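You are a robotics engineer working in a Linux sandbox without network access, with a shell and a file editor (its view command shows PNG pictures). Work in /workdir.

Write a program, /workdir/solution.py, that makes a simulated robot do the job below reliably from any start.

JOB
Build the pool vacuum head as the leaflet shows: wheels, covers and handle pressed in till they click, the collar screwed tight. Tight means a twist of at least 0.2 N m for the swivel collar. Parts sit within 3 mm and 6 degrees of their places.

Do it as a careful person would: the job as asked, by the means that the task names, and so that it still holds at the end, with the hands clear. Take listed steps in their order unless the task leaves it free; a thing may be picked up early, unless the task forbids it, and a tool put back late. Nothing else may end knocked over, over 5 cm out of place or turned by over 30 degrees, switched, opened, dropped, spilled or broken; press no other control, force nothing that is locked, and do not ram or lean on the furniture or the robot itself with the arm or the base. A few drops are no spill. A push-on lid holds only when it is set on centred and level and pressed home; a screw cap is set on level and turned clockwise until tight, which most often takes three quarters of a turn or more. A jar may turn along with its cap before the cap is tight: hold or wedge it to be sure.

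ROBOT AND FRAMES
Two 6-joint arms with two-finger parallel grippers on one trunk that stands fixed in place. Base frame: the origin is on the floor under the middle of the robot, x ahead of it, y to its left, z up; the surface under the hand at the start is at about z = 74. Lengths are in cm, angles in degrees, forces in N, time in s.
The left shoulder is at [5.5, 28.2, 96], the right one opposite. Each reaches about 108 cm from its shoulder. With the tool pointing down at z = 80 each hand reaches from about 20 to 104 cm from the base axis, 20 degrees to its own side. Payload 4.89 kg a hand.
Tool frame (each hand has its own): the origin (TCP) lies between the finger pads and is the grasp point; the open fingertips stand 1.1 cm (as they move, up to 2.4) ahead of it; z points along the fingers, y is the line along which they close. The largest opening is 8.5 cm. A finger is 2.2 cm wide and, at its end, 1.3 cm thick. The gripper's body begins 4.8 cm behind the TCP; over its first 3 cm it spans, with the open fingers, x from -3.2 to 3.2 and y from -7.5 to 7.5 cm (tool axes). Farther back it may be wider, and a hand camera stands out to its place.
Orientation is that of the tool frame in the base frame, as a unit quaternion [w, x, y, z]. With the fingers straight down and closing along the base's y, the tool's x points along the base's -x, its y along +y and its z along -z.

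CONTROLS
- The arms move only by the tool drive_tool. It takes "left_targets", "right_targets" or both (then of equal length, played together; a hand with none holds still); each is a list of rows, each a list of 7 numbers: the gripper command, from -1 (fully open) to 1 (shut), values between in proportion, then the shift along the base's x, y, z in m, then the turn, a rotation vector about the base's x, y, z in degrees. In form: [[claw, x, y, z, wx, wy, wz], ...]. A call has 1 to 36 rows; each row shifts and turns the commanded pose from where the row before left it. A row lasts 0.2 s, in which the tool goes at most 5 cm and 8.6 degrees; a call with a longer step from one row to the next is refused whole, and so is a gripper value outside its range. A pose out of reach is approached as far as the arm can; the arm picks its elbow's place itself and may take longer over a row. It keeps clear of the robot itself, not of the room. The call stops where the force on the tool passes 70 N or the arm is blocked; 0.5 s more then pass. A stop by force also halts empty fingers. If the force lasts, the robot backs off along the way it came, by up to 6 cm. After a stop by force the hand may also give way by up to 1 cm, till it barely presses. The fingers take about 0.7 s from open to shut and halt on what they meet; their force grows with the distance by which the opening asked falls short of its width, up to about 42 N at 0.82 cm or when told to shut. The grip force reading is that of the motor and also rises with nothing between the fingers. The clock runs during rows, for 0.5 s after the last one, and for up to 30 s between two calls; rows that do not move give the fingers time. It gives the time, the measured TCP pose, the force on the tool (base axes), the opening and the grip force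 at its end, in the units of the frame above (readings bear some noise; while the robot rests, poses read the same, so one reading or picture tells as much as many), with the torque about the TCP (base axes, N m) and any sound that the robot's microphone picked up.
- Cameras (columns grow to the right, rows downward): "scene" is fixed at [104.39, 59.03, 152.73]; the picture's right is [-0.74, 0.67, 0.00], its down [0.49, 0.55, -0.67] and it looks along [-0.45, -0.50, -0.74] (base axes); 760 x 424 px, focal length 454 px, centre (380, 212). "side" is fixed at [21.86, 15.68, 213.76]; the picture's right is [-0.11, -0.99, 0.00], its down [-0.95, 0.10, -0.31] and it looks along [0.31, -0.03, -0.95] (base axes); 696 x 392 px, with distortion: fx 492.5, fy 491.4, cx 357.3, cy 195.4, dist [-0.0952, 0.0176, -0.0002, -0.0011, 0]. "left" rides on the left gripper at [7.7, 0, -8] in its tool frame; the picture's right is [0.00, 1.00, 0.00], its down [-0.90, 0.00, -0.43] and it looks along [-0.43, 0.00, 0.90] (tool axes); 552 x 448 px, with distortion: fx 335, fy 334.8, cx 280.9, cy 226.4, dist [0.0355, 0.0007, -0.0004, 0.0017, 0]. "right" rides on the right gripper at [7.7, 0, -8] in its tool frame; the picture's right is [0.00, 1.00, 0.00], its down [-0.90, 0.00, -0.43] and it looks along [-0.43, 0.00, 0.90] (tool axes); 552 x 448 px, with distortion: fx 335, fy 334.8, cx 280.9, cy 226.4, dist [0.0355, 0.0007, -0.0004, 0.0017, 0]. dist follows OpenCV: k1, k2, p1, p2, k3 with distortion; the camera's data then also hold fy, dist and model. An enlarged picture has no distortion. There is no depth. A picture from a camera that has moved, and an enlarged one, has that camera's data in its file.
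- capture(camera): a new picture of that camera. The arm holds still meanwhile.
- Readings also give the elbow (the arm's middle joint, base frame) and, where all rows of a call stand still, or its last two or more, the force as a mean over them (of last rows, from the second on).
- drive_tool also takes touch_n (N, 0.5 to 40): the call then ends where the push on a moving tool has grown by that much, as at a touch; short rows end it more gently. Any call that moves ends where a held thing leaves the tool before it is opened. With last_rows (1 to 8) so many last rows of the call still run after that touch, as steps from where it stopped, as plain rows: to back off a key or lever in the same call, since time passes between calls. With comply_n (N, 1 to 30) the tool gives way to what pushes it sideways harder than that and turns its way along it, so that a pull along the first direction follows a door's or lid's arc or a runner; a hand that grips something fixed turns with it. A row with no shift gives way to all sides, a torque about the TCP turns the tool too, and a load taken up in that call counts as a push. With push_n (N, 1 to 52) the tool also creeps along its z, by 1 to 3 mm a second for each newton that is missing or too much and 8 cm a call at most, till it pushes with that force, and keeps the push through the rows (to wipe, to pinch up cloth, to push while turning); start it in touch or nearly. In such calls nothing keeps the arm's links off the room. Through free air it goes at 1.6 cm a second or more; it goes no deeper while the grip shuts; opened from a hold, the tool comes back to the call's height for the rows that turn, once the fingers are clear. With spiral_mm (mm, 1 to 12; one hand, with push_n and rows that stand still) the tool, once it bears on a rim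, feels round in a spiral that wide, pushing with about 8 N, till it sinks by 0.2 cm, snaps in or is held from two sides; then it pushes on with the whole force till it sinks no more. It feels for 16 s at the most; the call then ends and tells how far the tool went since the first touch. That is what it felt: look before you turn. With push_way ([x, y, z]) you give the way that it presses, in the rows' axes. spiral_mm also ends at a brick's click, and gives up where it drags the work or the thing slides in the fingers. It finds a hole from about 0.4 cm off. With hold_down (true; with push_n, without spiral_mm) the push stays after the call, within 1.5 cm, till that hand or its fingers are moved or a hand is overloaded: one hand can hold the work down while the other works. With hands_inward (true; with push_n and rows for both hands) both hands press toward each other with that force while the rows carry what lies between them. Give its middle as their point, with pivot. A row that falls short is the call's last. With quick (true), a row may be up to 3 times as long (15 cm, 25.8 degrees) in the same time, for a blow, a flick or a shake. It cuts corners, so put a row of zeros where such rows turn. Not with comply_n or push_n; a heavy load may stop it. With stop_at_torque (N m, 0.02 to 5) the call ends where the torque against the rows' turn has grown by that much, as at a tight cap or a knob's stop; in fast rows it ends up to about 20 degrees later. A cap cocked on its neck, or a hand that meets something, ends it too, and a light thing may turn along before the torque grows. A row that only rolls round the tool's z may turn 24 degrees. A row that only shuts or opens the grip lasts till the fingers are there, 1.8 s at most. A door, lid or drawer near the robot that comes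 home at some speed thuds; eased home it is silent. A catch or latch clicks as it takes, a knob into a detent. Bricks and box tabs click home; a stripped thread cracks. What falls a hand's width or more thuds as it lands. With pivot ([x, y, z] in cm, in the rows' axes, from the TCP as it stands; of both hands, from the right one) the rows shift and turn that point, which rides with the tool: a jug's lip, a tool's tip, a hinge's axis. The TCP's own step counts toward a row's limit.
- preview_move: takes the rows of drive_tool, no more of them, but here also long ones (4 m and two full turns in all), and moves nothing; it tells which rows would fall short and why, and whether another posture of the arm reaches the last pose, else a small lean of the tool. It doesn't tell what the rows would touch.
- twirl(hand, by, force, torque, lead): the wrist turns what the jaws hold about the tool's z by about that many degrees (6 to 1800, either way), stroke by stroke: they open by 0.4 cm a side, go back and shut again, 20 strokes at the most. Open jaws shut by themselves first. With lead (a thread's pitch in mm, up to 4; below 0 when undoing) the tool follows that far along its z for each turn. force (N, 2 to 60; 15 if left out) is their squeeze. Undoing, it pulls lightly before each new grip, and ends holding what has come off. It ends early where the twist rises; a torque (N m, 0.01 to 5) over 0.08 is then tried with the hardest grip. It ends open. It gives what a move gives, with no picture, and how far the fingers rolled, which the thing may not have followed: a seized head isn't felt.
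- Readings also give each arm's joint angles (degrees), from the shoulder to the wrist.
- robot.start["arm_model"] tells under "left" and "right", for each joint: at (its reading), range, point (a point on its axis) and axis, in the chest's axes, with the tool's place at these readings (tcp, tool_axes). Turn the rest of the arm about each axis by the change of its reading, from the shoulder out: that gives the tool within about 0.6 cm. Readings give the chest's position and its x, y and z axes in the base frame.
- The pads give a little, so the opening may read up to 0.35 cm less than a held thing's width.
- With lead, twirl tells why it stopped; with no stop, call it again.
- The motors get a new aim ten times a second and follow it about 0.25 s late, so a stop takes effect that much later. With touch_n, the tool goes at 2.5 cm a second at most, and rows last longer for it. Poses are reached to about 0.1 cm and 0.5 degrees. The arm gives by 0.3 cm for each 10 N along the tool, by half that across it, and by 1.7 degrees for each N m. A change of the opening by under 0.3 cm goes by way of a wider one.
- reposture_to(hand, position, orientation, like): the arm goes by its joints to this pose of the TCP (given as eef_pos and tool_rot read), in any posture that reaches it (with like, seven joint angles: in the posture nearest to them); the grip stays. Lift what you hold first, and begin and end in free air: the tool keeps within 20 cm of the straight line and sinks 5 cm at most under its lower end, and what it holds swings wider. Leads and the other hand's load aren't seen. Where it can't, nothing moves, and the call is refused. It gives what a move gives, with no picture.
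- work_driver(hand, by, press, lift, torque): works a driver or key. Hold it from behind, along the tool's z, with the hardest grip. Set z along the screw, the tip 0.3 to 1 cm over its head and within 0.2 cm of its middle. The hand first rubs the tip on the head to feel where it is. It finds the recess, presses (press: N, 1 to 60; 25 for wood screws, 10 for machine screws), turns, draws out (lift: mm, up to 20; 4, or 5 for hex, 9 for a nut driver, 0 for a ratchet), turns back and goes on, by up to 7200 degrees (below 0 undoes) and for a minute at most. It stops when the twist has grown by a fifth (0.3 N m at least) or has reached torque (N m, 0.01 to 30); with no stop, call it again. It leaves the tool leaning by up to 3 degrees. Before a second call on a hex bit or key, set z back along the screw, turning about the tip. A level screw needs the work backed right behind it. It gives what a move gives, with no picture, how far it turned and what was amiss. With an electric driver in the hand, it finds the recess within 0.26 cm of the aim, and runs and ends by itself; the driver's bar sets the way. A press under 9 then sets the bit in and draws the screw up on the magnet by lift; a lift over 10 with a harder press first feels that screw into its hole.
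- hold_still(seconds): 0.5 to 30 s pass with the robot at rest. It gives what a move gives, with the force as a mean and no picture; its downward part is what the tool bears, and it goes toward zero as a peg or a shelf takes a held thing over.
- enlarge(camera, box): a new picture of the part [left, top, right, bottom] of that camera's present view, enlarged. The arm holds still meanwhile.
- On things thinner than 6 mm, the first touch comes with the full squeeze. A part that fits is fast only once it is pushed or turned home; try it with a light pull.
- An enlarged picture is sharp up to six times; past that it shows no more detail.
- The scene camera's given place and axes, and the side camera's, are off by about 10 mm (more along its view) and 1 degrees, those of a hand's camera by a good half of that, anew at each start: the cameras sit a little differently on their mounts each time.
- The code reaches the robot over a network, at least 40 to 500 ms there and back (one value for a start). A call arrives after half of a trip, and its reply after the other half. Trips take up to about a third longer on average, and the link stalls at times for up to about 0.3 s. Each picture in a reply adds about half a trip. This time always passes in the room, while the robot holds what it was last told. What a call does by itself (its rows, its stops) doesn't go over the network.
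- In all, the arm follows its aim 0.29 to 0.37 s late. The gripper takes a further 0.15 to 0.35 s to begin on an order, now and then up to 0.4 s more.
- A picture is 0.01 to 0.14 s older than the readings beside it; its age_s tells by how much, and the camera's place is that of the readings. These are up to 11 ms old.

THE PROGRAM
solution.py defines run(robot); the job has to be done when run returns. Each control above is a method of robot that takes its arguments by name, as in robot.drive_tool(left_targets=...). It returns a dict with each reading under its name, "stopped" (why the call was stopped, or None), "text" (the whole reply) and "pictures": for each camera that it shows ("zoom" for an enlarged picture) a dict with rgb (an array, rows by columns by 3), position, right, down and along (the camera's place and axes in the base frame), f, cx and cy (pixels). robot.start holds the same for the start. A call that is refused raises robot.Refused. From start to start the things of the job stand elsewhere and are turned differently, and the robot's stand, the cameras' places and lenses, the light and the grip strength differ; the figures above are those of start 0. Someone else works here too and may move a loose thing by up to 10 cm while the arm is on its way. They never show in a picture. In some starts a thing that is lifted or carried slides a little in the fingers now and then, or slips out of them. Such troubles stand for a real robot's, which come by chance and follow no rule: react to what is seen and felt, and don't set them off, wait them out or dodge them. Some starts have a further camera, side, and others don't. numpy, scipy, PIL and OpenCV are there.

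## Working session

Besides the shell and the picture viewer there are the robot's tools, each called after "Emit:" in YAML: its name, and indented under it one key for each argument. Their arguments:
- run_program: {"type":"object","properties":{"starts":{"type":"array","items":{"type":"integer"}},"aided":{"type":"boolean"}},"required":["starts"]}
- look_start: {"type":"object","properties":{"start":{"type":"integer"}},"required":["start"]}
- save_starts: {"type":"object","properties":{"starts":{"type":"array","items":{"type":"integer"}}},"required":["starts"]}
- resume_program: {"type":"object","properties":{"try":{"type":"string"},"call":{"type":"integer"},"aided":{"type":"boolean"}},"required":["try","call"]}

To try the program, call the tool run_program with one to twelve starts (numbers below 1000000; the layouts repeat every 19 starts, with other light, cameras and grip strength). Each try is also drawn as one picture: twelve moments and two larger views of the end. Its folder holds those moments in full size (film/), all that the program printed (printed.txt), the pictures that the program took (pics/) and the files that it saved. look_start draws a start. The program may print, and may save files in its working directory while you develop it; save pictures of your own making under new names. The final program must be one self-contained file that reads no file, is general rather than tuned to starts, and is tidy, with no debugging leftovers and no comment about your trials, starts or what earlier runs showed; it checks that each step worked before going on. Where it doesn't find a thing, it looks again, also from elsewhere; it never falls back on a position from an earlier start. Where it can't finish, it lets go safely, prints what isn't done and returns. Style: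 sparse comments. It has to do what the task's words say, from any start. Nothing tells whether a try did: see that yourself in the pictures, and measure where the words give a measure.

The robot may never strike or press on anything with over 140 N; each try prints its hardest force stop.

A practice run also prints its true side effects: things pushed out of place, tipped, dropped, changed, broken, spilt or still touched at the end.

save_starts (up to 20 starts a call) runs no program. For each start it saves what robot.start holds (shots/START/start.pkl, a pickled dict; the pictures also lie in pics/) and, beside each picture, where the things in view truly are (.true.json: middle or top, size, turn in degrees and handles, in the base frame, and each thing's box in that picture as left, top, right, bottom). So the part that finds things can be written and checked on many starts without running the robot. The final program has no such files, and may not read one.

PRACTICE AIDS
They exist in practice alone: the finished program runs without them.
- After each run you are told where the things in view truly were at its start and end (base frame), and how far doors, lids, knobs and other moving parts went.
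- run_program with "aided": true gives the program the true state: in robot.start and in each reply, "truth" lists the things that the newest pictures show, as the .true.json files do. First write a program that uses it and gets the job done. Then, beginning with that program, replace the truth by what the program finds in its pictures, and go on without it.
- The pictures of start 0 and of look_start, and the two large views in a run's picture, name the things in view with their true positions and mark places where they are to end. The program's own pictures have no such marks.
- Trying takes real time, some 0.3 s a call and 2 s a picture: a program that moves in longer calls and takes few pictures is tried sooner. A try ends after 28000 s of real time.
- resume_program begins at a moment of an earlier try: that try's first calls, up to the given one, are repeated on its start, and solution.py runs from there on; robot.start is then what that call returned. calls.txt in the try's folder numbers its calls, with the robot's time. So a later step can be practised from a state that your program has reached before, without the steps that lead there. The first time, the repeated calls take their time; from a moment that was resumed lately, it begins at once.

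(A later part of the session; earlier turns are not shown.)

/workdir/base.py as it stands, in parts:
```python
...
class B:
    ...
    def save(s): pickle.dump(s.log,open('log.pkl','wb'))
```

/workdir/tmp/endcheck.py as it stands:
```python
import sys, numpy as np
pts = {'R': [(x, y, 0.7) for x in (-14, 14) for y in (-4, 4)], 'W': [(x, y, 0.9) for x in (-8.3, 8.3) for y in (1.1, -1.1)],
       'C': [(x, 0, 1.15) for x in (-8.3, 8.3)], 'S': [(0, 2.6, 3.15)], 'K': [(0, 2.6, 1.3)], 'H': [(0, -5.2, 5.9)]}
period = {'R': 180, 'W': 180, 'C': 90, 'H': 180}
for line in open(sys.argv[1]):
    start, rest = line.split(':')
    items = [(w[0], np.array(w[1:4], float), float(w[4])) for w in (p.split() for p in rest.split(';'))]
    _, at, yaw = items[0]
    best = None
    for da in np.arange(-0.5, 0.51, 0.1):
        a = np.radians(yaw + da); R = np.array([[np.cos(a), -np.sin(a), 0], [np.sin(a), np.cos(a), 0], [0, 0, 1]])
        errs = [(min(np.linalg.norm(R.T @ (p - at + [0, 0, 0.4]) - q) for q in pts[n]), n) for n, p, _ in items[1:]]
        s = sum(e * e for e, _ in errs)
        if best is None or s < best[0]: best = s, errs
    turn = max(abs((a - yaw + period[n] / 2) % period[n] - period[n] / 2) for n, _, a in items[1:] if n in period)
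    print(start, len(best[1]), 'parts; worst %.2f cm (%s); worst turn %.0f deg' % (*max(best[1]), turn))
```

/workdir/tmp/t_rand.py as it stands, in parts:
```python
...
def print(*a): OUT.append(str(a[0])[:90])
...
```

Emit:
run_program:
  starts: [2094,2095,2096,2097,2098,2099,2100,2101,2102,2103,2104,2105]
  aided: false

```text
start 2094: the program ran to its end; ended at 571 s after 249 calls; force stops 0; side effects: none; picture: runs/042_start2094/film.png
truly, at the start (base frame, cm): vacuum plate middle [75.6, 8.1, 75.8], turned -89.0 degrees; steel weight middle [63.6, 4.5, 74.9], turned -133.0 degrees; steel weight middle [71.0, -13.4, 74.9], turned -22.0 degrees; steel weight middle [93.9, -33.7, 74.9], turned -166.0 degrees; steel weight middle [90.1, 2.0, 74.9], turned 126.0 degrees; hose swivel middle [62.4, 37.9, 76.0], turned 5.0 degrees; vacuum wheel middle [73.2, 51.0, 76.0], turned 114.0 degrees; vacuum wheel middle [94.4, 9.2, 76.0], turned -73.0 degrees; vacuum wheel middle [93.8, 33.5, 76.0], turned 133.0 degrees; vacuum wheel middle [91.6, 23.7, 76.0], turned -43.0 degrees; weight cover middle [90.4, -12.9, 75.1], turned -28.0 degrees; weight cover middle [82.3, -29.9, 75.1], turned 16.0 degrees; swivel collar middle [98.0, -23.0, 74.9], turned 55.0 degrees; pole handle middle [85.8, 44.6, 79.9], turned -105.0 degrees; parts holder middle [78.8, 36.0, 74.6], turned -90.0 degrees
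truly, at the end (base frame, cm): vacuum plate middle [75.6, 8.2, 75.8], turned -90.0 degrees; steel weight middle [74.4, 16.5, 76.3], turned -89.0 degrees; steel weight middle [76.7, 16.6, 76.3], turned -89.0 degrees; steel weight middle [74.6, -0.1, 76.3], turned -90.0 degrees; steel weight middle [76.8, -0.1, 76.3], turned 91.0 degrees; hose swivel middle [78.2, 8.2, 78.5], turned 6.0 degrees; vacuum wheel middle [79.7, -5.8, 76.1], turned 91.0 degrees; vacuum wheel middle [79.5, 22.2, 76.1], turned -89.0 degrees; vacuum wheel middle [71.5, 22.2, 76.1], turned 91.0 degrees; vacuum wheel middle [71.7, -5.8, 76.1], turned -89.0 degrees; weight cover middle [75.6, 16.5, 76.6], turned 0.0 degrees; weight cover middle [75.7, -0.1, 76.6], turned 0.0 degrees; swivel collar middle [78.2, 8.2, 76.7], turned -121.0 degrees; pole handle middle [70.4, 8.2, 81.3], turned -90.0 degrees
fitting the weight: it slipped out
The vacuum head is built.

start 2095: the program ran to its end; ended at 565 s after 212 calls; force stops 0; side effects: none; picture: runs/042_start2095/film.png
truly, at the start (base frame, cm): vacuum plate middle [66.3, -21.8, 75.8], turned -90.0 degrees; steel weight middle [60.3, -58.0, 74.9], turned 24.0 degrees; steel weight middle [85.7, -27.1, 74.9], turned -164.0 degrees; steel weight middle [55.7, -24.7, 74.9], turned -110.0 degrees; steel weight middle [61.5, -45.0, 74.9], turned 131.0 degrees; hose swivel middle [97.0, -23.6, 76.0], turned 69.0 degrees; vacuum wheel middle [74.3, 20.9, 76.0], turned 15.0 degrees; vacuum wheel middle [79.0, -3.9, 76.0], turned 12.0 degrees; vacuum wheel middle [58.9, 2.6, 76.0], turned -20.0 degrees; vacuum wheel middle [90.2, -4.6, 76.0], turned -53.0 degrees; weight cover middle [90.7, -36.2, 75.1], turned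 170.0 degrees; weight cover middle [83.4, -57.9, 75.1], turned -2.0 degrees; swivel collar middle [82.2, -19.1, 74.9], turned -136.0 degrees; pole handle middle [81.3, -33.5, 79.9], turned -129.0 degrees; parts holder middle [73.8, 6.0, 74.6], turned -90.0 degrees
truly, at the end (base frame, cm): vacuum plate middle [66.3, -21.9, 75.8], turned -90.0 degrees; steel weight middle [67.4, -13.6, 76.3], turned 89.0 degrees; steel weight middle [67.4, -30.2, 76.3], turned 90.0 degrees; steel weight middle [65.1, -13.6, 76.3], turned -89.0 degrees; steel weight middle [65.2, -30.2, 76.3], turned 91.0 degrees; hose swivel middle [68.8, -21.9, 78.5], turned 69.0 degrees; vacuum wheel middle [62.3, -7.9, 76.1], turned 90.0 degrees; vacuum wheel middle [62.3, -35.9, 76.1], turned 90.0 degrees; vacuum wheel middle [70.3, -35.9, 76.1], turned -90.0 degrees; vacuum wheel middle [70.3, -7.9, 76.1], turned -90.0 degrees; weight cover middle [66.3, -30.2, 76.6], turned 180.0 degrees; weight cover middle [66.3, -13.6, 76.6], turned 0.0 degrees; swivel collar middle [68.9, -21.9, 76.7], turned 44.0 degrees; pole handle middle [61.1, -21.9, 81.3], turned -90.0 degrees
The vacuum head is built.

start 2096: the program ran to its end; ended at 725 s after 261 calls; force stops 0; side effects: none; picture: runs/042_start2096/film.png
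truly, at the start (base frame, cm): vacuum plate middle [75.7, -6.7, 75.8], turned -91.0 degrees; steel weight middle [69.7, -34.0, 74.9], turned -50.0 degrees; steel weight middle [93.6, -23.5, 74.9], turned 11.0 degrees; steel weight middle [63.5, -41.5, 74.9], turned 41.0 degrees; steel weight middle [100.9, -35.8, 74.9], turned 134.0 degrees; hose swivel middle [91.7, 5.8, 76.0], turned 153.0 degrees; vacuum wheel middle [62.5, 10.7, 76.0], turned 0.0 degrees; vacuum wheel middle [91.5, 30.9, 75.5], turned 91.0 degrees; vacuum wheel middle [71.8, 34.5, 76.0], turned -178.0 degrees; vacuum wheel middle [75.6, 13.5, 76.0], turned -77.0 degrees; weight cover middle [81.0, -32.0, 75.1], turned 135.0 degrees; weight cover middle [90.4, -33.0, 75.1], turned -178.0 degrees; swivel collar middle [89.9, -3.0, 74.9], turned -90.0 degrees; pole handle middle [77.4, 33.7, 79.9], turned 65.0 degrees; parts holder middle [78.8, 21.0, 74.6], turned -90.0 degrees
truly, at the end (base frame, cm): vacuum plate middle [75.6, -7.0, 75.8], turned -93.0 degrees; steel weight middle [77.1, 1.3, 76.3], turned -94.0 degrees; steel weight middle [74.0, -15.2, 76.3], turned 86.0 degrees; steel weight middle [75.0, 1.4, 76.3], turned 87.0 degrees; steel weight middle [76.2, -15.3, 76.3], turned -93.0 degrees; hose swivel middle [78.2, -7.1, 78.5], turned 150.0 degrees; vacuum wheel middle [78.8, -21.2, 76.1], turned 87.0 degrees; vacuum wheel middle [80.3, 6.8, 76.1], turned 87.0 degrees; vacuum wheel middle [72.3, 7.2, 76.1], turned -94.0 degrees; vacuum wheel middle [70.8, -20.7, 76.1], turned -94.0 degrees; weight cover middle [75.1, -15.3, 76.6], turned 177.0 degrees; weight cover middle [76.0, 1.3, 76.6], turned 177.0 degrees; swivel collar middle [78.2, -7.1, 76.7], turned 90.0 degrees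; pole handle middle [70.4, -6.7, 81.3], turned 87.0 degrees
fitting the weight: the right hand did not get through: stopped in row 12 (right hand): the held thing left the tool; the commanded pose is now the measured one
The vacuum head is built.

start 2097: the program ran to its end; ended at 511 s after 218 calls; force stops 0; side effects: none; picture: runs/042_start2097/film.png
truly, at the start (base frame, cm): vacuum plate middle [66.6, 10.8, 75.8], turned 78.0 degrees; steel weight middle [89.1, 6.9, 74.9], turned 168.0 degrees; steel weight middle [59.6, -16.9, 74.9], turned 8.0 degrees; steel weight middle [89.3, -11.5, 74.9], turned 82.0 degrees; steel weight middle [64.8, -26.8, 74.9], turned -68.0 degrees; hose swivel middle [94.0, 43.1, 76.0], turned -146.0 degrees; vacuum wheel middle [93.5, 27.7, 76.0], turned -146.0 degrees; vacuum wheel middle [92.5, 13.1, 76.0], turned 86.0 degrees; vacuum wheel middle [58.7, 40.1, 76.0], turned 180.0 degrees; vacuum wheel middle [85.2, 25.2, 76.0], turned 128.0 degrees; weight cover middle [82.9, -2.2, 75.1], turned -108.0 degrees; weight cover middle [71.4, -13.9, 75.1], turned -133.0 degrees; swivel collar middle [93.0, -0.9, 74.9], turned 100.0 degrees; pole handle middle [61.9, 47.2, 79.9], turned -66.0 degrees; parts holder middle [73.8, 36.0, 74.6], turned -90.0 degrees
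truly, at the end (base frame, cm): vacuum plate middle [66.6, 10.6, 75.8], turned 76.0 degrees; steel weight middle [65.8, 2.3, 76.3], turned 76.0 degrees; steel weight middle [67.4, 18.9, 76.3], turned -104.0 degrees; steel weight middle [69.6, 18.4, 76.3], turned 77.0 degrees; steel weight middle [63.6, 2.8, 76.3], turned -104.0 degrees; hose swivel middle [64.1, 11.3, 78.5], turned -144.0 degrees; vacuum wheel middle [59.5, -2.0, 76.1], turned -104.0 degrees; vacuum wheel middle [66.0, 25.2, 76.1], turned 77.0 degrees; vacuum wheel middle [73.8, 23.3, 76.1], turned -103.0 degrees; vacuum wheel middle [67.3, -3.9, 76.1], turned 76.0 degrees; weight cover middle [68.6, 18.7, 76.6], turned -103.0 degrees; weight cover middle [64.7, 2.6, 76.6], turned -104.0 degrees; swivel collar middle [64.1, 11.3, 76.7], turned -75.0 degrees; pole handle middle [71.7, 9.4, 81.3], turned -104.0 degrees
The vacuum head is built.

start 2098: the program ran to its end; ended at 547 s after 218 calls; force stops 0; side effects: none; picture: runs/042_start2098/film.png
truly, at the start (base frame, cm): vacuum plate middle [68.8, -2.8, 75.8], turned -94.0 degrees; steel weight middle [57.8, -25.5, 74.9], turned 129.0 degrees; steel weight middle [56.6, -19.6, 74.9], turned 125.0 degrees; steel weight middle [81.5, -14.8, 74.9], turned -114.0 degrees; steel weight middle [89.9, -26.1, 74.9], turned 60.0 degrees; hose swivel middle [90.5, -0.6, 76.0], turned 146.0 degrees; vacuum wheel middle [58.5, 28.8, 76.0], turned 19.0 degrees; vacuum wheel middle [67.5, 40.0, 76.0], turned -150.0 degrees; vacuum wheel middle [58.4, 18.9, 76.0], turned -120.0 degrees; vacuum wheel middle [88.4, 18.1, 76.0], turned 160.0 degrees; weight cover middle [92.9, -17.7, 75.1], turned 93.0 degrees; weight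 cover middle [62.8, -44.7, 75.1], turned 172.0 degrees; swivel collar middle [75.2, -28.2, 74.9], turned 129.0 degrees; pole handle middle [94.9, 8.2, 79.9], turned -106.0 degrees; parts holder middle [73.8, 26.0, 74.6], turned -90.0 degrees
truly, at the end (base frame, cm): vacuum plate middle [68.4, -2.8, 75.8], turned -96.0 degrees; steel weight middle [68.7, -11.1, 76.3], turned 84.0 degrees; steel weight middle [66.4, -10.8, 76.3], turned 84.0 degrees; steel weight middle [68.1, 5.7, 76.3], turned -95.0 degrees; steel weight middle [70.4, 5.3, 76.3], turned 84.0 degrees; hose swivel middle [70.9, -3.0, 78.5], turned 141.0 degrees; vacuum wheel middle [70.9, -17.1, 76.1], turned 84.0 degrees; vacuum wheel middle [65.8, 11.6, 76.1], turned -96.0 degrees; vacuum wheel middle [62.9, -16.3, 76.1], turned -96.0 degrees; vacuum wheel middle [73.8, 10.7, 76.1], turned 84.0 degrees; weight cover middle [67.5, -11.0, 76.6], turned 84.0 degrees; weight cover middle [69.2, 5.5, 76.6], turned 174.0 degrees; swivel collar middle [70.9, -3.0, 76.7], turned -57.0 degrees; pole handle middle [63.2, -2.2, 81.3], turned -96.0 degrees
The vacuum head is built.

start 2099: the program ran to its end; ended at 558 s after 223 calls; force stops 0; side effects: none; picture: runs/042_start2099/film.png
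truly, at the start (base frame, cm): vacuum plate middle [75.4, 0.9, 75.8], turned -90.0 degrees; steel weight middle [70.6, -48.3, 74.9], turned -101.0 degrees; steel weight middle [80.8, -42.7, 74.9], turned -37.0 degrees; steel weight middle [63.0, -39.8, 74.9], turned 109.0 degrees; steel weight middle [89.6, -28.6, 74.9], turned -17.0 degrees; hose swivel middle [93.9, 6.7, 76.0], turned 165.0 degrees; vacuum wheel middle [65.5, 38.5, 76.0], turned -96.0 degrees; vacuum wheel middle [89.0, 13.8, 76.0], turned 158.0 degrees; vacuum wheel middle [63.0, 16.7, 76.0], turned 126.0 degrees; vacuum wheel middle [91.8, -7.6, 76.0], turned 83.0 degrees; weight cover middle [79.6, -23.3, 75.1], turned 60.0 degrees; weight cover middle [98.2, -24.2, 75.1], turned 5.0 degrees; swivel collar middle [69.1, -24.1, 74.9], turned -99.0 degrees; pole handle middle [64.0, 24.1, 79.9], turned -113.0 degrees; parts holder middle [78.8, 26.0, 74.6], turned -90.0 degrees
truly, at the end (base frame, cm): vacuum plate middle [75.0, 0.9, 75.8], turned -92.0 degrees; steel weight middle [74.2, 9.3, 76.3], turned -92.0 degrees; steel weight middle [75.9, -7.4, 76.3], turned -92.0 degrees; steel weight middle [73.6, -7.4, 76.3], turned 88.0 degrees; steel weight middle [76.5, 9.1, 76.3], turned -92.0 degrees; hose swivel middle [77.6, 0.8, 78.5], turned 169.0 degrees; vacuum wheel middle [79.6, 14.7, 76.1], turned -92.0 degrees; vacuum wheel middle [70.4, -12.9, 76.1], turned 88.0 degrees; vacuum wheel middle [78.4, -13.3, 76.1], turned 88.0 degrees; vacuum wheel middle [71.6, 15.0, 76.1], turned 87.0 degrees; weight cover middle [75.4, 9.2, 76.6], turned 87.0 degrees; weight cover middle [74.7, -7.4, 76.6], turned -3.0 degrees; swivel collar middle [77.6, 0.8, 76.7], turned 80.0 degrees; pole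 handle middle [69.8, 1.1, 81.3], turned -92.0 degrees
The vacuum head is built.

start 2100: the program ran to its end; ended at 518 s after 230 calls; force stops 0; side effects: none; picture: runs/042_start2100/film.png
truly, at the start (base frame, cm): vacuum plate middle [72.7, 5.7, 75.8], turned -89.0 degrees; steel weight middle [74.4, -37.5, 74.9], turned 152.0 degrees; steel weight middle [76.1, -21.1, 74.9], turned 132.0 degrees; steel weight middle [86.1, -20.7, 74.9], turned 115.0 degrees; steel weight middle [90.1, -26.8, 74.9], turned -47.0 degrees; hose swivel middle [85.1, 16.3, 76.0], turned 107.0 degrees; vacuum wheel middle [83.6, 48.9, 76.0], turned 85.0 degrees; vacuum wheel middle [93.7, 20.4, 76.0], turned 25.0 degrees; vacuum wheel middle [67.5, 26.6, 76.0], turned 170.0 degrees; vacuum wheel middle [75.6, 48.6, 76.0], turned -120.0 degrees; weight cover middle [91.5, -1.9, 75.1], turned 49.0 degrees; weight cover middle [101.1, -13.7, 75.1], turned -104.0 degrees; swivel collar middle [94.6, 7.2, 74.9], turned 86.0 degrees; pole handle middle [63.8, 36.3, 79.9], turned -92.0 degrees; parts holder middle [78.8, 36.0, 74.6], turned -90.0 degrees
truly, at the end (base frame, cm): vacuum plate middle [72.5, 5.7, 75.8], turned -90.0 degrees; steel weight middle [71.4, 14.1, 76.3], turned 91.0 degrees; steel weight middle [73.6, 14.0, 76.3], turned 91.0 degrees; steel weight middle [71.4, -2.5, 76.3], turned 91.0 degrees; steel weight middle [73.7, -2.6, 76.3], turned -89.0 degrees; hose swivel middle [75.1, 5.8, 78.5], turned 108.0 degrees; vacuum wheel middle [68.4, 19.7, 76.1], turned 90.0 degrees; vacuum wheel middle [76.4, 19.8, 76.1], turned 91.0 degrees; vacuum wheel middle [68.6, -8.3, 76.1], turned 91.0 degrees; vacuum wheel middle [76.6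, -8.2, 76.1], turned -89.0 degrees; weight cover middle [72.4, 14.0, 76.6], turned 91.0 degrees; weight cover middle [72.6, -2.6, 76.6], turned -180.0 degrees; swivel collar middle [75.1, 5.8, 76.7], turned -93.0 degrees; pole handle middle [67.3, 5.7, 81.3], turned -90.0 degrees
The vacuum head is built.

start 2101: the program ran to its end; ended at 625 s after 231 calls; force stops 0; side effects: none; picture: runs/042_start2101/film.png
truly, at the start (base frame, cm): vacuum plate middle [67.6, -9.1, 75.8], turned -88.0 degrees; steel weight middle [58.4, -32.4, 74.9], turned -117.0 degrees; steel weight middle [58.7, -47.6, 74.9], turned 42.0 degrees; steel weight middle [81.1, -10.1, 74.9], turned 116.0 degrees; steel weight middle [67.2, -40.9, 74.9], turned 164.0 degrees; hose swivel middle [87.1, 5.3, 76.0], turned -103.0 degrees; vacuum wheel middle [98.9, 12.3, 76.0], turned -103.0 degrees; vacuum wheel middle [89.9, -3.3, 76.0], turned -26.0 degrees; vacuum wheel middle [60.6, 30.9, 76.0], turned 53.0 degrees; vacuum wheel middle [95.9, 22.2, 76.0], turned 75.0 degrees; weight cover middle [65.5, -32.1, 75.1], turned -118.0 degrees; weight cover middle [82.4, -31.2, 75.1], turned -67.0 degrees; swivel collar middle [85.0, -20.1, 74.9], turned -87.0 degrees; pole handle middle [61.1, 12.4, 79.9], turned -73.0 degrees; parts holder middle [73.8, 21.0, 74.6], turned -90.0 degrees; leaflet middle [109.0, -16.0, 87.3], turned -82.0 degrees
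truly, at the end (base frame, cm): vacuum plate middle [67.6, -9.1, 75.8], turned -88.0 degrees; steel weight middle [66.3, -0.9, 76.3], turned -88.0 degrees; steel weight middle [68.4, -0.7, 76.3], turned 91.0 degrees; steel weight middle [69.0, -17.3, 76.3], turned 91.0 degrees; steel weight middle [66.8, -17.5, 76.3], turned 92.0 degrees; hose swivel middle [70.2, -9.0, 78.5], turned -101.0 degrees; vacuum wheel middle [71.1, 5.0, 76.1], turned -88.0 degrees; vacuum wheel middle [72.1, -23.0, 76.1], turned -88.0 degrees; vacuum wheel middle [64.1, -23.2, 76.1], turned 92.0 degrees; vacuum wheel middle [63.2, 4.8, 76.1], turned 92.0 degrees; weight cover middle [67.9, -17.4, 76.6], turned -88.0 degrees; weight cover middle [67.3, -0.8, 76.6], turned -88.0 degrees; swivel collar middle [70.2, -9.0, 76.7], turned 96.0 degrees; pole handle middle [62.4, -9.3, 81.3], turned -88.0 degrees
fitting the weight: the fingers did not close on it
The vacuum head is built.

start 2102: the program ran to its end; ended at 627 s after 260 calls; force stops 0; side effects: none; picture: runs/042_start2102/film.png
truly, at the start (base frame, cm): vacuum plate middle [68.0, 8.0, 75.8], turned -90.0 degrees; steel weight middle [67.6, -36.5, 74.9], turned 153.0 degrees; steel weight middle [56.3, -4.3, 74.9], turned -31.0 degrees; steel weight middle [95.3, -23.0, 74.9], turned -110.0 degrees; steel weight middle [74.7, -25.6, 74.9], turned 94.0 degrees; hose swivel middle [94.5, -6.4, 76.0], turned -177.0 degrees; vacuum wheel middle [64.9, 50.8, 76.0], turned -165.0 degrees; vacuum wheel middle [56.4, 16.1, 76.0], turned 21.0 degrees; vacuum wheel middle [91.4, 38.9, 76.0], turned 130.0 degrees; vacuum wheel middle [83.4, 19.2, 76.0], turned 41.0 degrees; weight cover middle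 [84.6, 3.9, 75.1], turned 40.0 degrees; weight cover middle [83.8, -5.3, 75.1], turned -118.0 degrees; swivel collar middle [83.4, -21.1, 74.9], turned -4.0 degrees; pole handle middle [72.4, 50.1, 79.9], turned -117.0 degrees; parts holder middle [73.8, 36.0, 74.6], turned -90.0 degrees
truly, at the end (base frame, cm): vacuum plate middle [68.0, 7.9, 75.8], turned -90.0 degrees; steel weight middle [69.1, 16.3, 76.3], turned -90.0 degrees; steel weight middle [69.2, -0.3, 76.3], turned 90.0 degrees; steel weight middle [66.9, -0.3, 76.3], turned -90.0 degrees; steel weight middle [66.9, 16.2, 76.3], turned 90.0 degrees; hose swivel middle [70.7, 7.9, 78.5], turned -178.0 degrees; vacuum wheel middle [72.0, 22.0, 76.1], turned -90.0 degrees; vacuum wheel middle [64.0, -6.1, 76.1], turned 90.0 degrees; vacuum wheel middle [64.0, 21.9, 76.1], turned 90.0 degrees; vacuum wheel middle [72.0, -6.0, 76.1], turned 90.0 degrees; weight cover middle [68.0, -0.4, 76.6], turned 0.0 degrees; weight cover middle [68.0, 16.2, 76.6], turned -90.0 degrees; swivel collar middle [70.6, 8.0, 76.7], turned 176.0 degrees; pole handle middle [62.8, 7.9, 81.3], turned -88.0 degrees
fitting the weight: the left hand did not get through: stopped in row 10 (left hand): the held thing left the tool; the commanded pose is now the measured one
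fitting the weight: the right hand did not get through: stopped in row 7 (right hand): the held thing left the tool; the commanded pose is now the measured one
The vacuum head is built.

start 2103: the program ran to its end; ended at 709 s after 267 calls; force stops 0; side effects: none; picture: runs/042_start2103/film.png
truly, at the start (base frame, cm): vacuum plate middle [59.2, -7.6, 75.8], turned -91.0 degrees; steel weight middle [62.6, -52.5, 74.9], turned -168.0 degrees; steel weight middle [68.1, -32.9, 74.9], turned -115.0 degrees; steel weight middle [75.5, -27.8, 74.9], turned 113.0 degrees; steel weight middle [75.0, -35.1, 74.9], turned 159.0 degrees; hose swivel middle [80.4, -8.7, 76.0], turned -110.0 degrees; vacuum wheel middle [54.9, 17.4, 76.0], turned -122.0 degrees; vacuum wheel middle [65.1, 32.1, 76.0], turned -178.0 degrees; vacuum wheel middle [73.7, 0.5, 76.0], turned -174.0 degrees; vacuum wheel middle [71.6, 32.7, 76.0], turned -94.0 degrees; weight cover middle [85.1, -29.7, 75.1], turned -131.0 degrees; weight cover middle [82.9, -39.8, 75.1], turned -14.0 degrees; swivel collar middle [87.0, -19.1, 74.9], turned -7.0 degrees; pole handle middle [55.6, 31.5, 79.9], turned 122.0 degrees; parts holder middle [68.8, 21.0, 74.6], turned -90.0 degrees
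truly, at the end (base frame, cm): vacuum plate middle [58.8, -7.4, 75.8], turned -94.0 degrees; steel weight middle [58.3, 0.9, 76.3], turned -95.0 degrees; steel weight middle [57.1, -15.7, 76.3], turned 86.0 degrees; steel weight middle [60.5, 0.7, 76.3], turned -95.0 degrees; steel weight middle [59.2, -15.8, 76.3], turned 86.0 degrees; hose swivel middle [61.4, -7.6, 78.5], turned -117.0 degrees; vacuum wheel middle [63.9, 6.2, 76.1], turned -95.0 degrees; vacuum wheel middle [55.9, 6.8, 76.1], turned 85.0 degrees; vacuum wheel middle [53.7, -21.1, 76.1], turned -95.0 degrees; vacuum wheel middle [61.7, -21.7, 76.1], turned -94.0 degrees; weight cover middle [59.4, 0.9, 76.6], turned -95.0 degrees; weight cover middle [58.1, -15.7, 76.6], turned -4.0 degrees; swivel collar middle [61.4, -7.6, 76.7], turned 168.0 degrees; pole handle middle [53.6, -7.0, 81.3], turned 85.0 degrees
fitting the wheel: the wheel slipped out
fitting the wheel: it is not where it was
fitting the weight: the right hand did not get through: stopped in row 14 (right hand): the held thing left the tool; the commanded pose is now the measured one
The vacuum head is built.

start 2104: the program ran to its end; ended at 566 s after 218 calls; force stops 0; side effects: none; picture: runs/042_start2104/film.png
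truly, at the start (base frame, cm): vacuum plate middle [72.7, -12.9, 75.8], turned -93.0 degrees; steel weight middle [67.1, -35.4, 74.9], turned 127.0 degrees; steel weight middle [87.5, -49.6, 74.9], turned -109.0 degrees; steel weight middle [85.5, -40.4, 74.9], turned -15.0 degrees; steel weight middle [60.8, -13.7, 74.9], turned -92.0 degrees; hose swivel middle [63.1, 10.1, 76.0], turned -164.0 degrees; vacuum wheel middle [93.1, 16.7, 76.0], turned -159.0 degrees; vacuum wheel middle [85.6, 2.1, 76.0], turned 0.0 degrees; vacuum wheel middle [91.1, -16.4, 76.0], turned 58.0 degrees; vacuum wheel middle [90.9, 27.7, 76.0], turned -109.0 degrees; weight cover middle [79.5, -53.6, 75.1], turned 152.0 degrees; weight cover middle [66.7, -47.3, 75.1], turned 37.0 degrees; swivel collar middle [89.3, -28.7, 74.9], turned 92.0 degrees; pole handle middle [92.0, 5.9, 79.9], turned -13.0 degrees; parts holder middle [78.8, 16.0, 74.6], turned -90.0 degrees
truly, at the end (base frame, cm): vacuum plate middle [72.5, -12.8, 75.8], turned -95.0 degrees; steel weight middle [74.3, -4.7, 76.3], turned 85.0 degrees; steel weight middle [70.8, -21.0, 76.3], turned -94.0 degrees; steel weight middle [72.9, -21.3, 76.3], turned -94.0 degrees; steel weight middle [72.1, -4.5, 76.3], turned -94.0 degrees; hose swivel middle [75.1, -13.0, 78.5], turned -168.0 degrees; vacuum wheel middle [77.6, 0.8, 76.1], turned -94.0 degrees; vacuum wheel middle [75.4, -27.1, 76.1], turned 85.0 degrees; vacuum wheel middle [67.4, -26.5, 76.1], turned 85.0 degrees; vacuum wheel middle [69.6, 1.4, 76.1], turned -94.0 degrees; weight cover middle [71.8, -21.1, 76.6], turned 175.0 degrees; weight cover middle [73.2, -4.6, 76.6], turned -5.0 degrees; swivel collar middle [75.1, -13.0, 76.7], turned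 -92.0 degrees; pole handle middle [67.3, -12.4, 81.3], turned -95.0 degrees
The vacuum head is built.

start 2105: the program ran to its end; ended at 480 s after 213 calls; force stops 0; side effects: none; picture: runs/042_start2105/film.png
truly, at the start (base frame, cm): vacuum plate middle [58.0, -2.0, 75.8], turned -90.0 degrees; steel weight middle [53.0, -33.9, 74.9], turned -157.0 degrees; steel weight middle [52.2, -26.0, 74.9], turned 57.0 degrees; steel weight middle [86.3, -14.1, 74.9], turned 97.0 degrees; steel weight middle [71.0, -10.0, 74.9], turned 132.0 degrees; hose swivel middle [84.5, 23.3, 76.0], turned -170.0 degrees; vacuum wheel middle [82.1, 13.5, 76.0], turned -175.0 degrees; vacuum wheel middle [71.5, 37.4, 76.0], turned 1.0 degrees; vacuum wheel middle [74.0, -2.2, 76.0], turned 136.0 degrees; vacuum wheel middle [46.5, 9.7, 76.0], turned -32.0 degrees; weight cover middle [66.7, -26.5, 75.1], turned -174.0 degrees; weight cover middle [80.4, -23.6, 75.1], turned -42.0 degrees; swivel collar middle [71.8, 14.7, 74.9], turned -32.0 degrees; pole handle middle [51.9, 35.1, 79.9], turned -96.0 degrees; parts holder middle [63.8, 26.0, 74.6], turned -90.0 degrees
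truly, at the end (base frame, cm): vacuum plate middle [57.9, -2.0, 75.8], turned -90.0 degrees; steel weight middle [59.0, -10.4, 76.3], turned -90.0 degrees; steel weight middle [58.9, 6.3, 76.3], turned 90.0 degrees; steel weight middle [56.8, -10.3, 76.3], turned 90.0 degrees; steel weight middle [56.8, 6.3, 76.3], turned 90.0 degrees; hose swivel middle [60.4, -2.0, 78.5], turned -171.0 degrees; vacuum wheel middle [53.8, 11.9, 76.1], turned -90.0 degrees; vacuum wheel middle [61.8, 12.0, 76.1], turned 91.0 degrees; vacuum wheel middle [53.9, -16.1, 76.1], turned 91.0 degrees; vacuum wheel middle [61.9, -16.0, 76.1], turned -90.0 degrees; weight cover middle [57.9, -10.3, 76.6], turned -180.0 degrees; weight cover middle [57.8, 6.3, 76.6], turned 0.0 degrees; swivel collar middle [60.5, -2.0, 76.7], turned 148.0 degrees; pole handle middle [52.7, -2.1, 81.3], turned -90.0 degrees
The vacuum head is built.
```

```bash
cd /workdir && cat > tmp/end042.txt <<'E'
2094: P 75.6 8.2 75.8 -90; W 74.4 16.5 76.3 -89; W 76.7 16.6 76.3 -89; W 74.6 -0.1 76.3 -90; W 76.8 -0.1 76.3 91; S 78.2 8.2 78.5 6; R 79.7 -5.8 76.1 91; R 79.5 22.2 76.1 -89; R 71.5 22.2 76.1 91; R 71.7 -5.8 76.1 -89; C 75.6 16.5 76.6 0; C 75.7 -0.1 76.6 0; K 78.2 8.2 76.7 0; H 70.4 8.2 81.3 -90
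2095: P 66.3 -21.9 75.8 -90; W 67.4 -13.6 76.3 89; W 67.4 -30.2 76.3 90; W 65.1 -13.6 76.3 -89; W 65.2 -30.2 76.3 91; S 68.8 -21.9 78.5 69; R 62.3 -7.9 76.1 90; R 62.3 -35.9 76.1 90; R 70.3 -35.9 76.1 -90; R 70.3 -7.9 76.1 -90; C 66.3 -30.2 76.6 180; C 66.3 -13.6 76.6 0; K 68.9 -21.9 76.7 44; H 61.1 -21.9 81.3 -90
2096: P 75.6 -7.0 75.8 -93; W 77.1 1.3 76.3 -94; W 74.0 -15.2 76.3 86; W 75.0 1.4 76.3 87; W 76.2 -15.3 76.3 -93; S 78.2 -7.1 78.5 150; R 78.8 -21.2 76.1 87; R 80.3 6.8 76.1 87; R 72.3 7.2 76.1 -94; R 70.8 -20.7 76.1 -94; C 75.1 -15.3 76.6 177; C 76.0 1.3 76.6 177; K 78.2 -7.1 76.7 90; H 70.4 -6.7 81.3 87
2097: P 66.6 10.6 75.8 76; W 65.8 2.3 76.3 76; W 67.4 18.9 76.3 -104; W 69.6 18.4 76.3 77; W 63.6 2.8 76.3 -104; S 64.1 11.3 78.5 -144; R 59.5 -2.0 76.1 -104; R 66.0 25.2 76.1 77; R 73.8 23.3 76.1 -103; R 67.3 -3.9 76.1 76; C 68.6 18.7 76.6 -103; C 64.7 2.6 76.6 -104; K 64.1 11.3 76.7 -75; H 71.7 9.4 81.3 -104
2098: P 68.4 -2.8 75.8 -96; W 68.7 -11.1 76.3 84; W 66.4 -10.8 76.3 84; W 68.1 5.7 76.3 -95; W 70.4 5.3 76.3 84; S 70.9 -3.0 78.5 141; R 70.9 -17.1 76.1 84; R 65.8 11.6 76.1 -96; R 62.9 -16.3 76.1 -96; R 73.8 10.7 76.1 84; C 67.5 -11.0 76.6 84; C 69.2 5.5 76.6 174; K 70.9 -3.0 76.7 -57; H 63.2 -2.2 81.3 -96
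2099: P 75.0 0.9 75.8 -92; W 74.2 9.3 76.3 -92; W 75.9 -7.4 76.3 -92; W 73.6 -7.4 76.3 88; W 76.5 9.1 76.3 -92; S 77.6 0.8 78.5 169; R 79.6 14.7 76.1 -92; R 70.4 -12.9 76.1 88; R 78.4 -13.3 76.1 88; R 71.6 15.0 76.1 87; C 75.4 9.2 76.6 87; C 74.7 -7.4 76.6 -3; K 77.6 0.8 76.7 80; H 69.8 1.1 81.3 -92
2100: P 72.5 5.7 75.8 -90; W 71.4 14.1 76.3 91; W 73.6 14.0 76.3 91; W 71.4 -2.5 76.3 91; W 73.7 -2.6 76.3 -89; S 75.1 5.8 78.5 108; R 68.4 19.7 76.1 90; R 76.4 19.8 76.1 91; R 68.6 -8.3 76.1 91; R 76.6 -8.2 76.1 -89; C 72.4 14.0 76.6 91; C 72.6 -2.6 76.6 -180; K 75.1 5.8 76.7 -93; H 67.3 5.7 81.3 -90
2101: P 67.6 -9.1 75.8 -88; W 66.3 -0.9 76.3 -88; W 68.4 -0.7 76.3 91; W 69.0 -17.3 76.3 91; W 66.8 -17.5 76.3 92; S 70.2 -9.0 78.5 -101; R 71.1 5.0 76.1 -88; R 72.1 -23.0 76.1 -88; R 64.1 -23.2 76.1 92; R 63.2 4.8 76.1 92; C 67.9 -17.4 76.6 -88; C 67.3 -0.8 76.6 -88; K 70.2 -9.0 76.7 96; H 62.4 -9.3 81.3 -88
2102: P 68.0 7.9 75.8 -90; W 69.1 16.3 76.3 -90; W 69.2 -0.3 76.3 90; W 66.9 -0.3 76.3 -90; W 66.9 16.2 76.3 90; S 70.7 7.9 78.5 -178; R 72.0 22.0 76.1 -90; R 64.0 -6.1 76.1 90; R 64.0 21.9 76.1 90; R 72.0 -6.0 76.1 90; C 68.0 -0.4 76.6 0; C 68.0 16.2 76.6 -90; K 70.6 8.0 76.7 176; H 62.8 7.9 81.3 -88
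2103: P 58.8 -7.4 75.8 -94; W 58.3 0.9 76.3 -95; W 57.1 -15.7 76.3 86; W 60.5 0.7 76.3 -95; W 59.2 -15.8 76.3 86; S 61.4 -7.6 78.5 -117; R 63.9 6.2 76.1 -95; R 55.9 6.8 76.1 85; R 53.7 -21.1 76.1 -95; R 61.7 -21.7 76.1 -94; C 59.4 0.9 76.6 -95; C 58.1 -15.7 76.6 -4; K 61.4 -7.6 76.7 168; H 53.6 -7.0 81.3 85
2104: P 72.5 -12.8 75.8 -95; W 74.3 -4.7 76.3 85; W 70.8 -21.0 76.3 -94; W 72.9 -21.3 76.3 -94; W 72.1 -4.5 76.3 -94; S 75.1 -13.0 78.5 -168; R 77.6 0.8 76.1 -94; R 75.4 -27.1 76.1 85; R 67.4 -26.5 76.1 85; R 69.6 1.4 76.1 -94; C 71.8 -21.1 76.6 175; C 73.2 -4.6 76.6 -5; K 75.1 -13.0 76.7 -92; H 67.3 -12.4 81.3 -95
2105: P 57.9 -2.0 75.8 -90; W 59.0 -10.4 76.3 -90; W 58.9 6.3 76.3 90; W 56.8 -10.3 76.3 90; W 56.8 6.3 76.3 90; S 60.4 -2.0 78.5 -171; R 53.8 11.9 76.1 -90; R 61.8 12.0 76.1 91; R 53.9 -16.1 76.1 91; R 61.9 -16.0 76.1 -90; C 57.9 -10.3 76.6 -180; C 57.8 6.3 76.6 0; K 60.5 -2.0 76.7 148; H 52.7 -2.1 81.3 -90
E
python3 tmp/endcheck.py tmp/end042.txt; ls runs/042_start2094 runs/042_start2094/film; head -5 runs/042_start2094/calls.txt; for d in runs/042_*; do echo $d $(grep -ci 'snap' $d/calls.txt) $(grep -i twirl $d/calls.txt | tail -1 | cut -c1-260); done
```

```text
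2094 13 parts; worst 0.11 cm (W); worst turn 1 deg
2095 13 parts; worst 0.11 cm (S); worst turn 1 deg
2096 13 parts; worst 0.09 cm (W); worst turn 1 deg
2097 13 parts; worst 0.11 cm (S); worst turn 1 deg
2098 13 parts; worst 0.15 cm (W); worst turn 1 deg
2099 13 parts; worst 0.15 cm (W); worst turn 1 deg
2100 13 parts; worst 0.12 cm (W); worst turn 1 deg
2101 13 parts; worst 0.10 cm (W); worst turn 1 deg
2102 13 parts; worst 0.13 cm (W); worst turn 2 deg
2103 13 parts; worst 0.11 cm (W); worst turn 1 deg
2104 13 parts; worst 0.14 cm (W); worst turn 1 deg
2105 13 parts; worst 0.11 cm (S); worst turn 1 deg
runs/042_start2094:
calls.txt
film
film.png
pics
printed.txt
solution.py

runs/042_start2094/film:
00_0s.png
01_25s.png
02_51s.png
03_81s.png
04_110s.png
05_142s.png
06_174s.png
07_221s.png
08_281s.png
09_352s.png
10_439s.png
11_571s.png
1 2.8 s drive_tool
2 6.1 s drive_tool
3 6.2 s capture
4 9.6 s drive_tool
5 9.6 s capture
runs/042_start2094 0 232 534.5 s twirl
runs/042_start2095 0 195 525.3 s twirl
runs/042_start2096 0 243 675.5 s twirl
runs/042_start2097 0 201 476.0 s twirl
runs/042_start2098 0 200 502.6 s twirl
runs/042_start2099 0 205 517.6 s twirl
runs/042_start2100 0 212 480.6 s twirl
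runs/042_start2101 0 213 576.0 s twirl
runs/042_start2102 0 242 585.4 s twirl
runs/042_start2103 0 248 661.2 s twirl
runs/042_start2104 0 200 519.9 s twirl
runs/042_start2105 0 196 445.3 s twirl
```

```bash
cd /workdir && python3 - <<'E'
import glob
from PIL import Image, ImageDraw
tiles=[]
for d in sorted(glob.glob('runs/042_*')):
    f=sorted(glob.glob(d+'/film/*'))[-1]
    im=Image.open(f).convert('RGB'); print(f, im.size)
    im=im.resize((560,int(560*im.height/im.width)))
    ImageDraw.Draw(im).text((5,5),d[-4:],fill=(255,0,0))
    tiles.append(im)
w,h=tiles[0].size
S=Image.new('RGB',(3*w,4*h))
for k,t in enumerate(tiles): S.paste(t,(k%3*w,k//3*h))
S.save('tmp/sheet042.png')
E
```

```text
runs/042_start2094/film/11_571s.png (640, 400)
runs/042_start2095/film/11_565s.png (640, 400)
runs/042_start2096/film/11_725s.png (640, 400)
runs/042_start2097/film/11_511s.png (640, 400)
runs/042_start2098/film/11_547s.png (640, 400)
runs/042_start2099/film/11_558s.png (640, 400)
runs/042_start2100/film/11_518s.png (640, 400)
runs/042_start2101/film/11_625s.png (640, 400)
runs/042_start2102/film/11_627s.png (640, 400)
runs/042_start2103/film/11_709s.png (640, 400)
runs/042_start2104/film/11_566s.png (640, 400)
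runs/042_start2105/film/11_480s.png (640, 400)
```

View /workdir/tmp/sheet042.png

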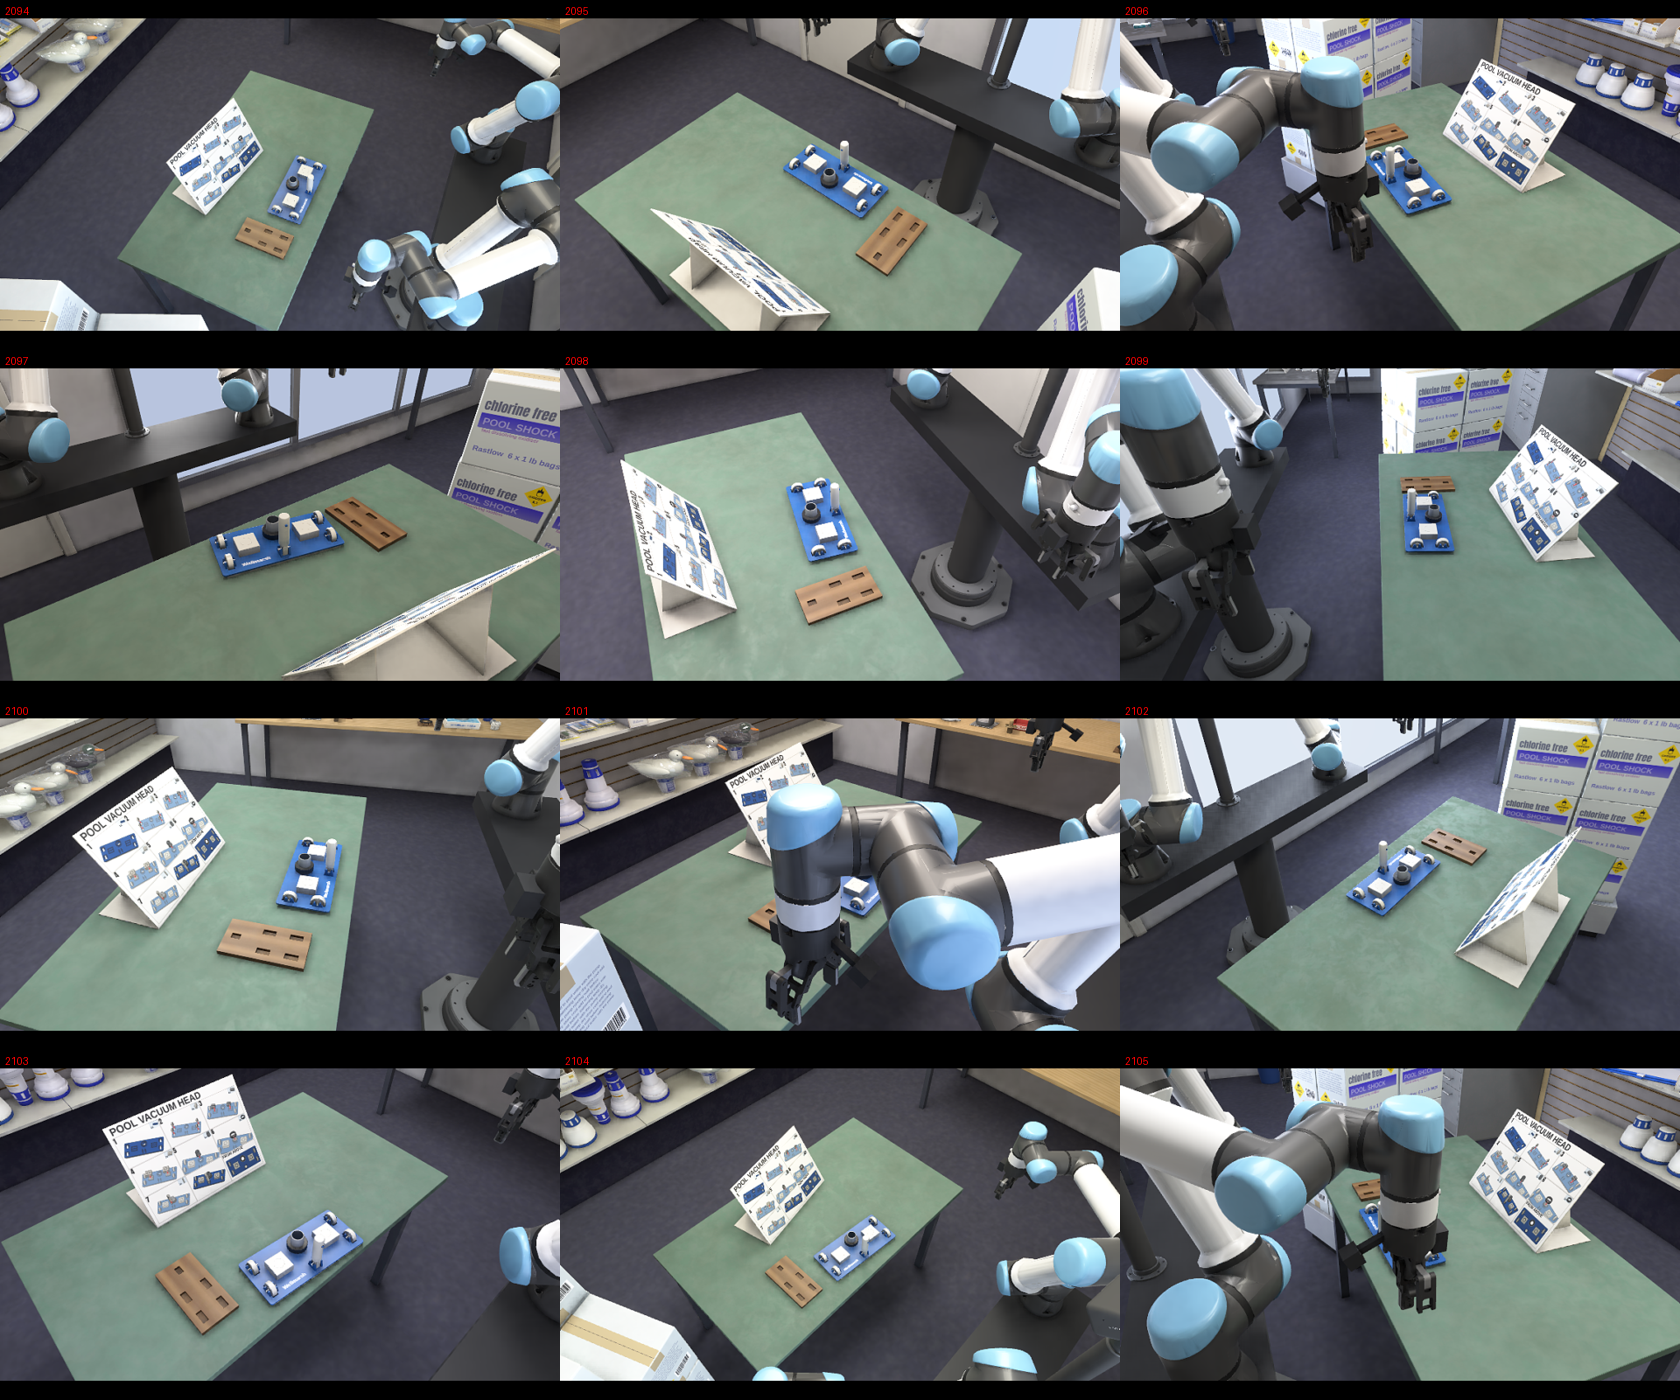

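View /workdir/runs/042_start2103/film.png

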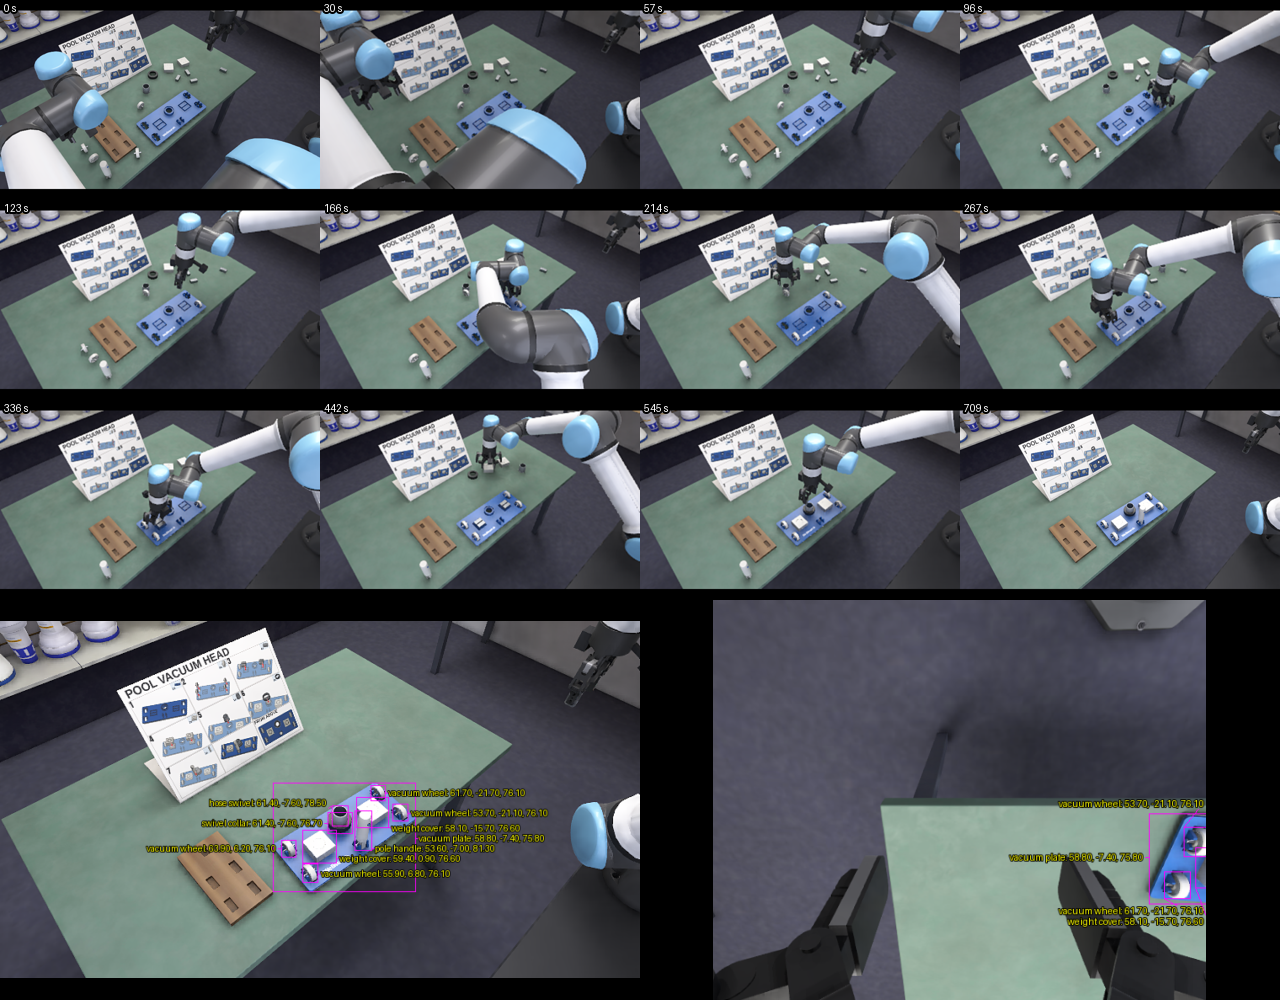

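```bash
cd /workdir && cmp solution.py runs/042_start2105/solution.py && cmp solution.py runs/042_start2094/solution.py && echo same; grep -h -c 'slipped\|left the tool' runs/042_*/printed.txt | tr '\n' ' '
```

```text
same
1 0 1 0 0 0 0 0 2 2 0 0 
```

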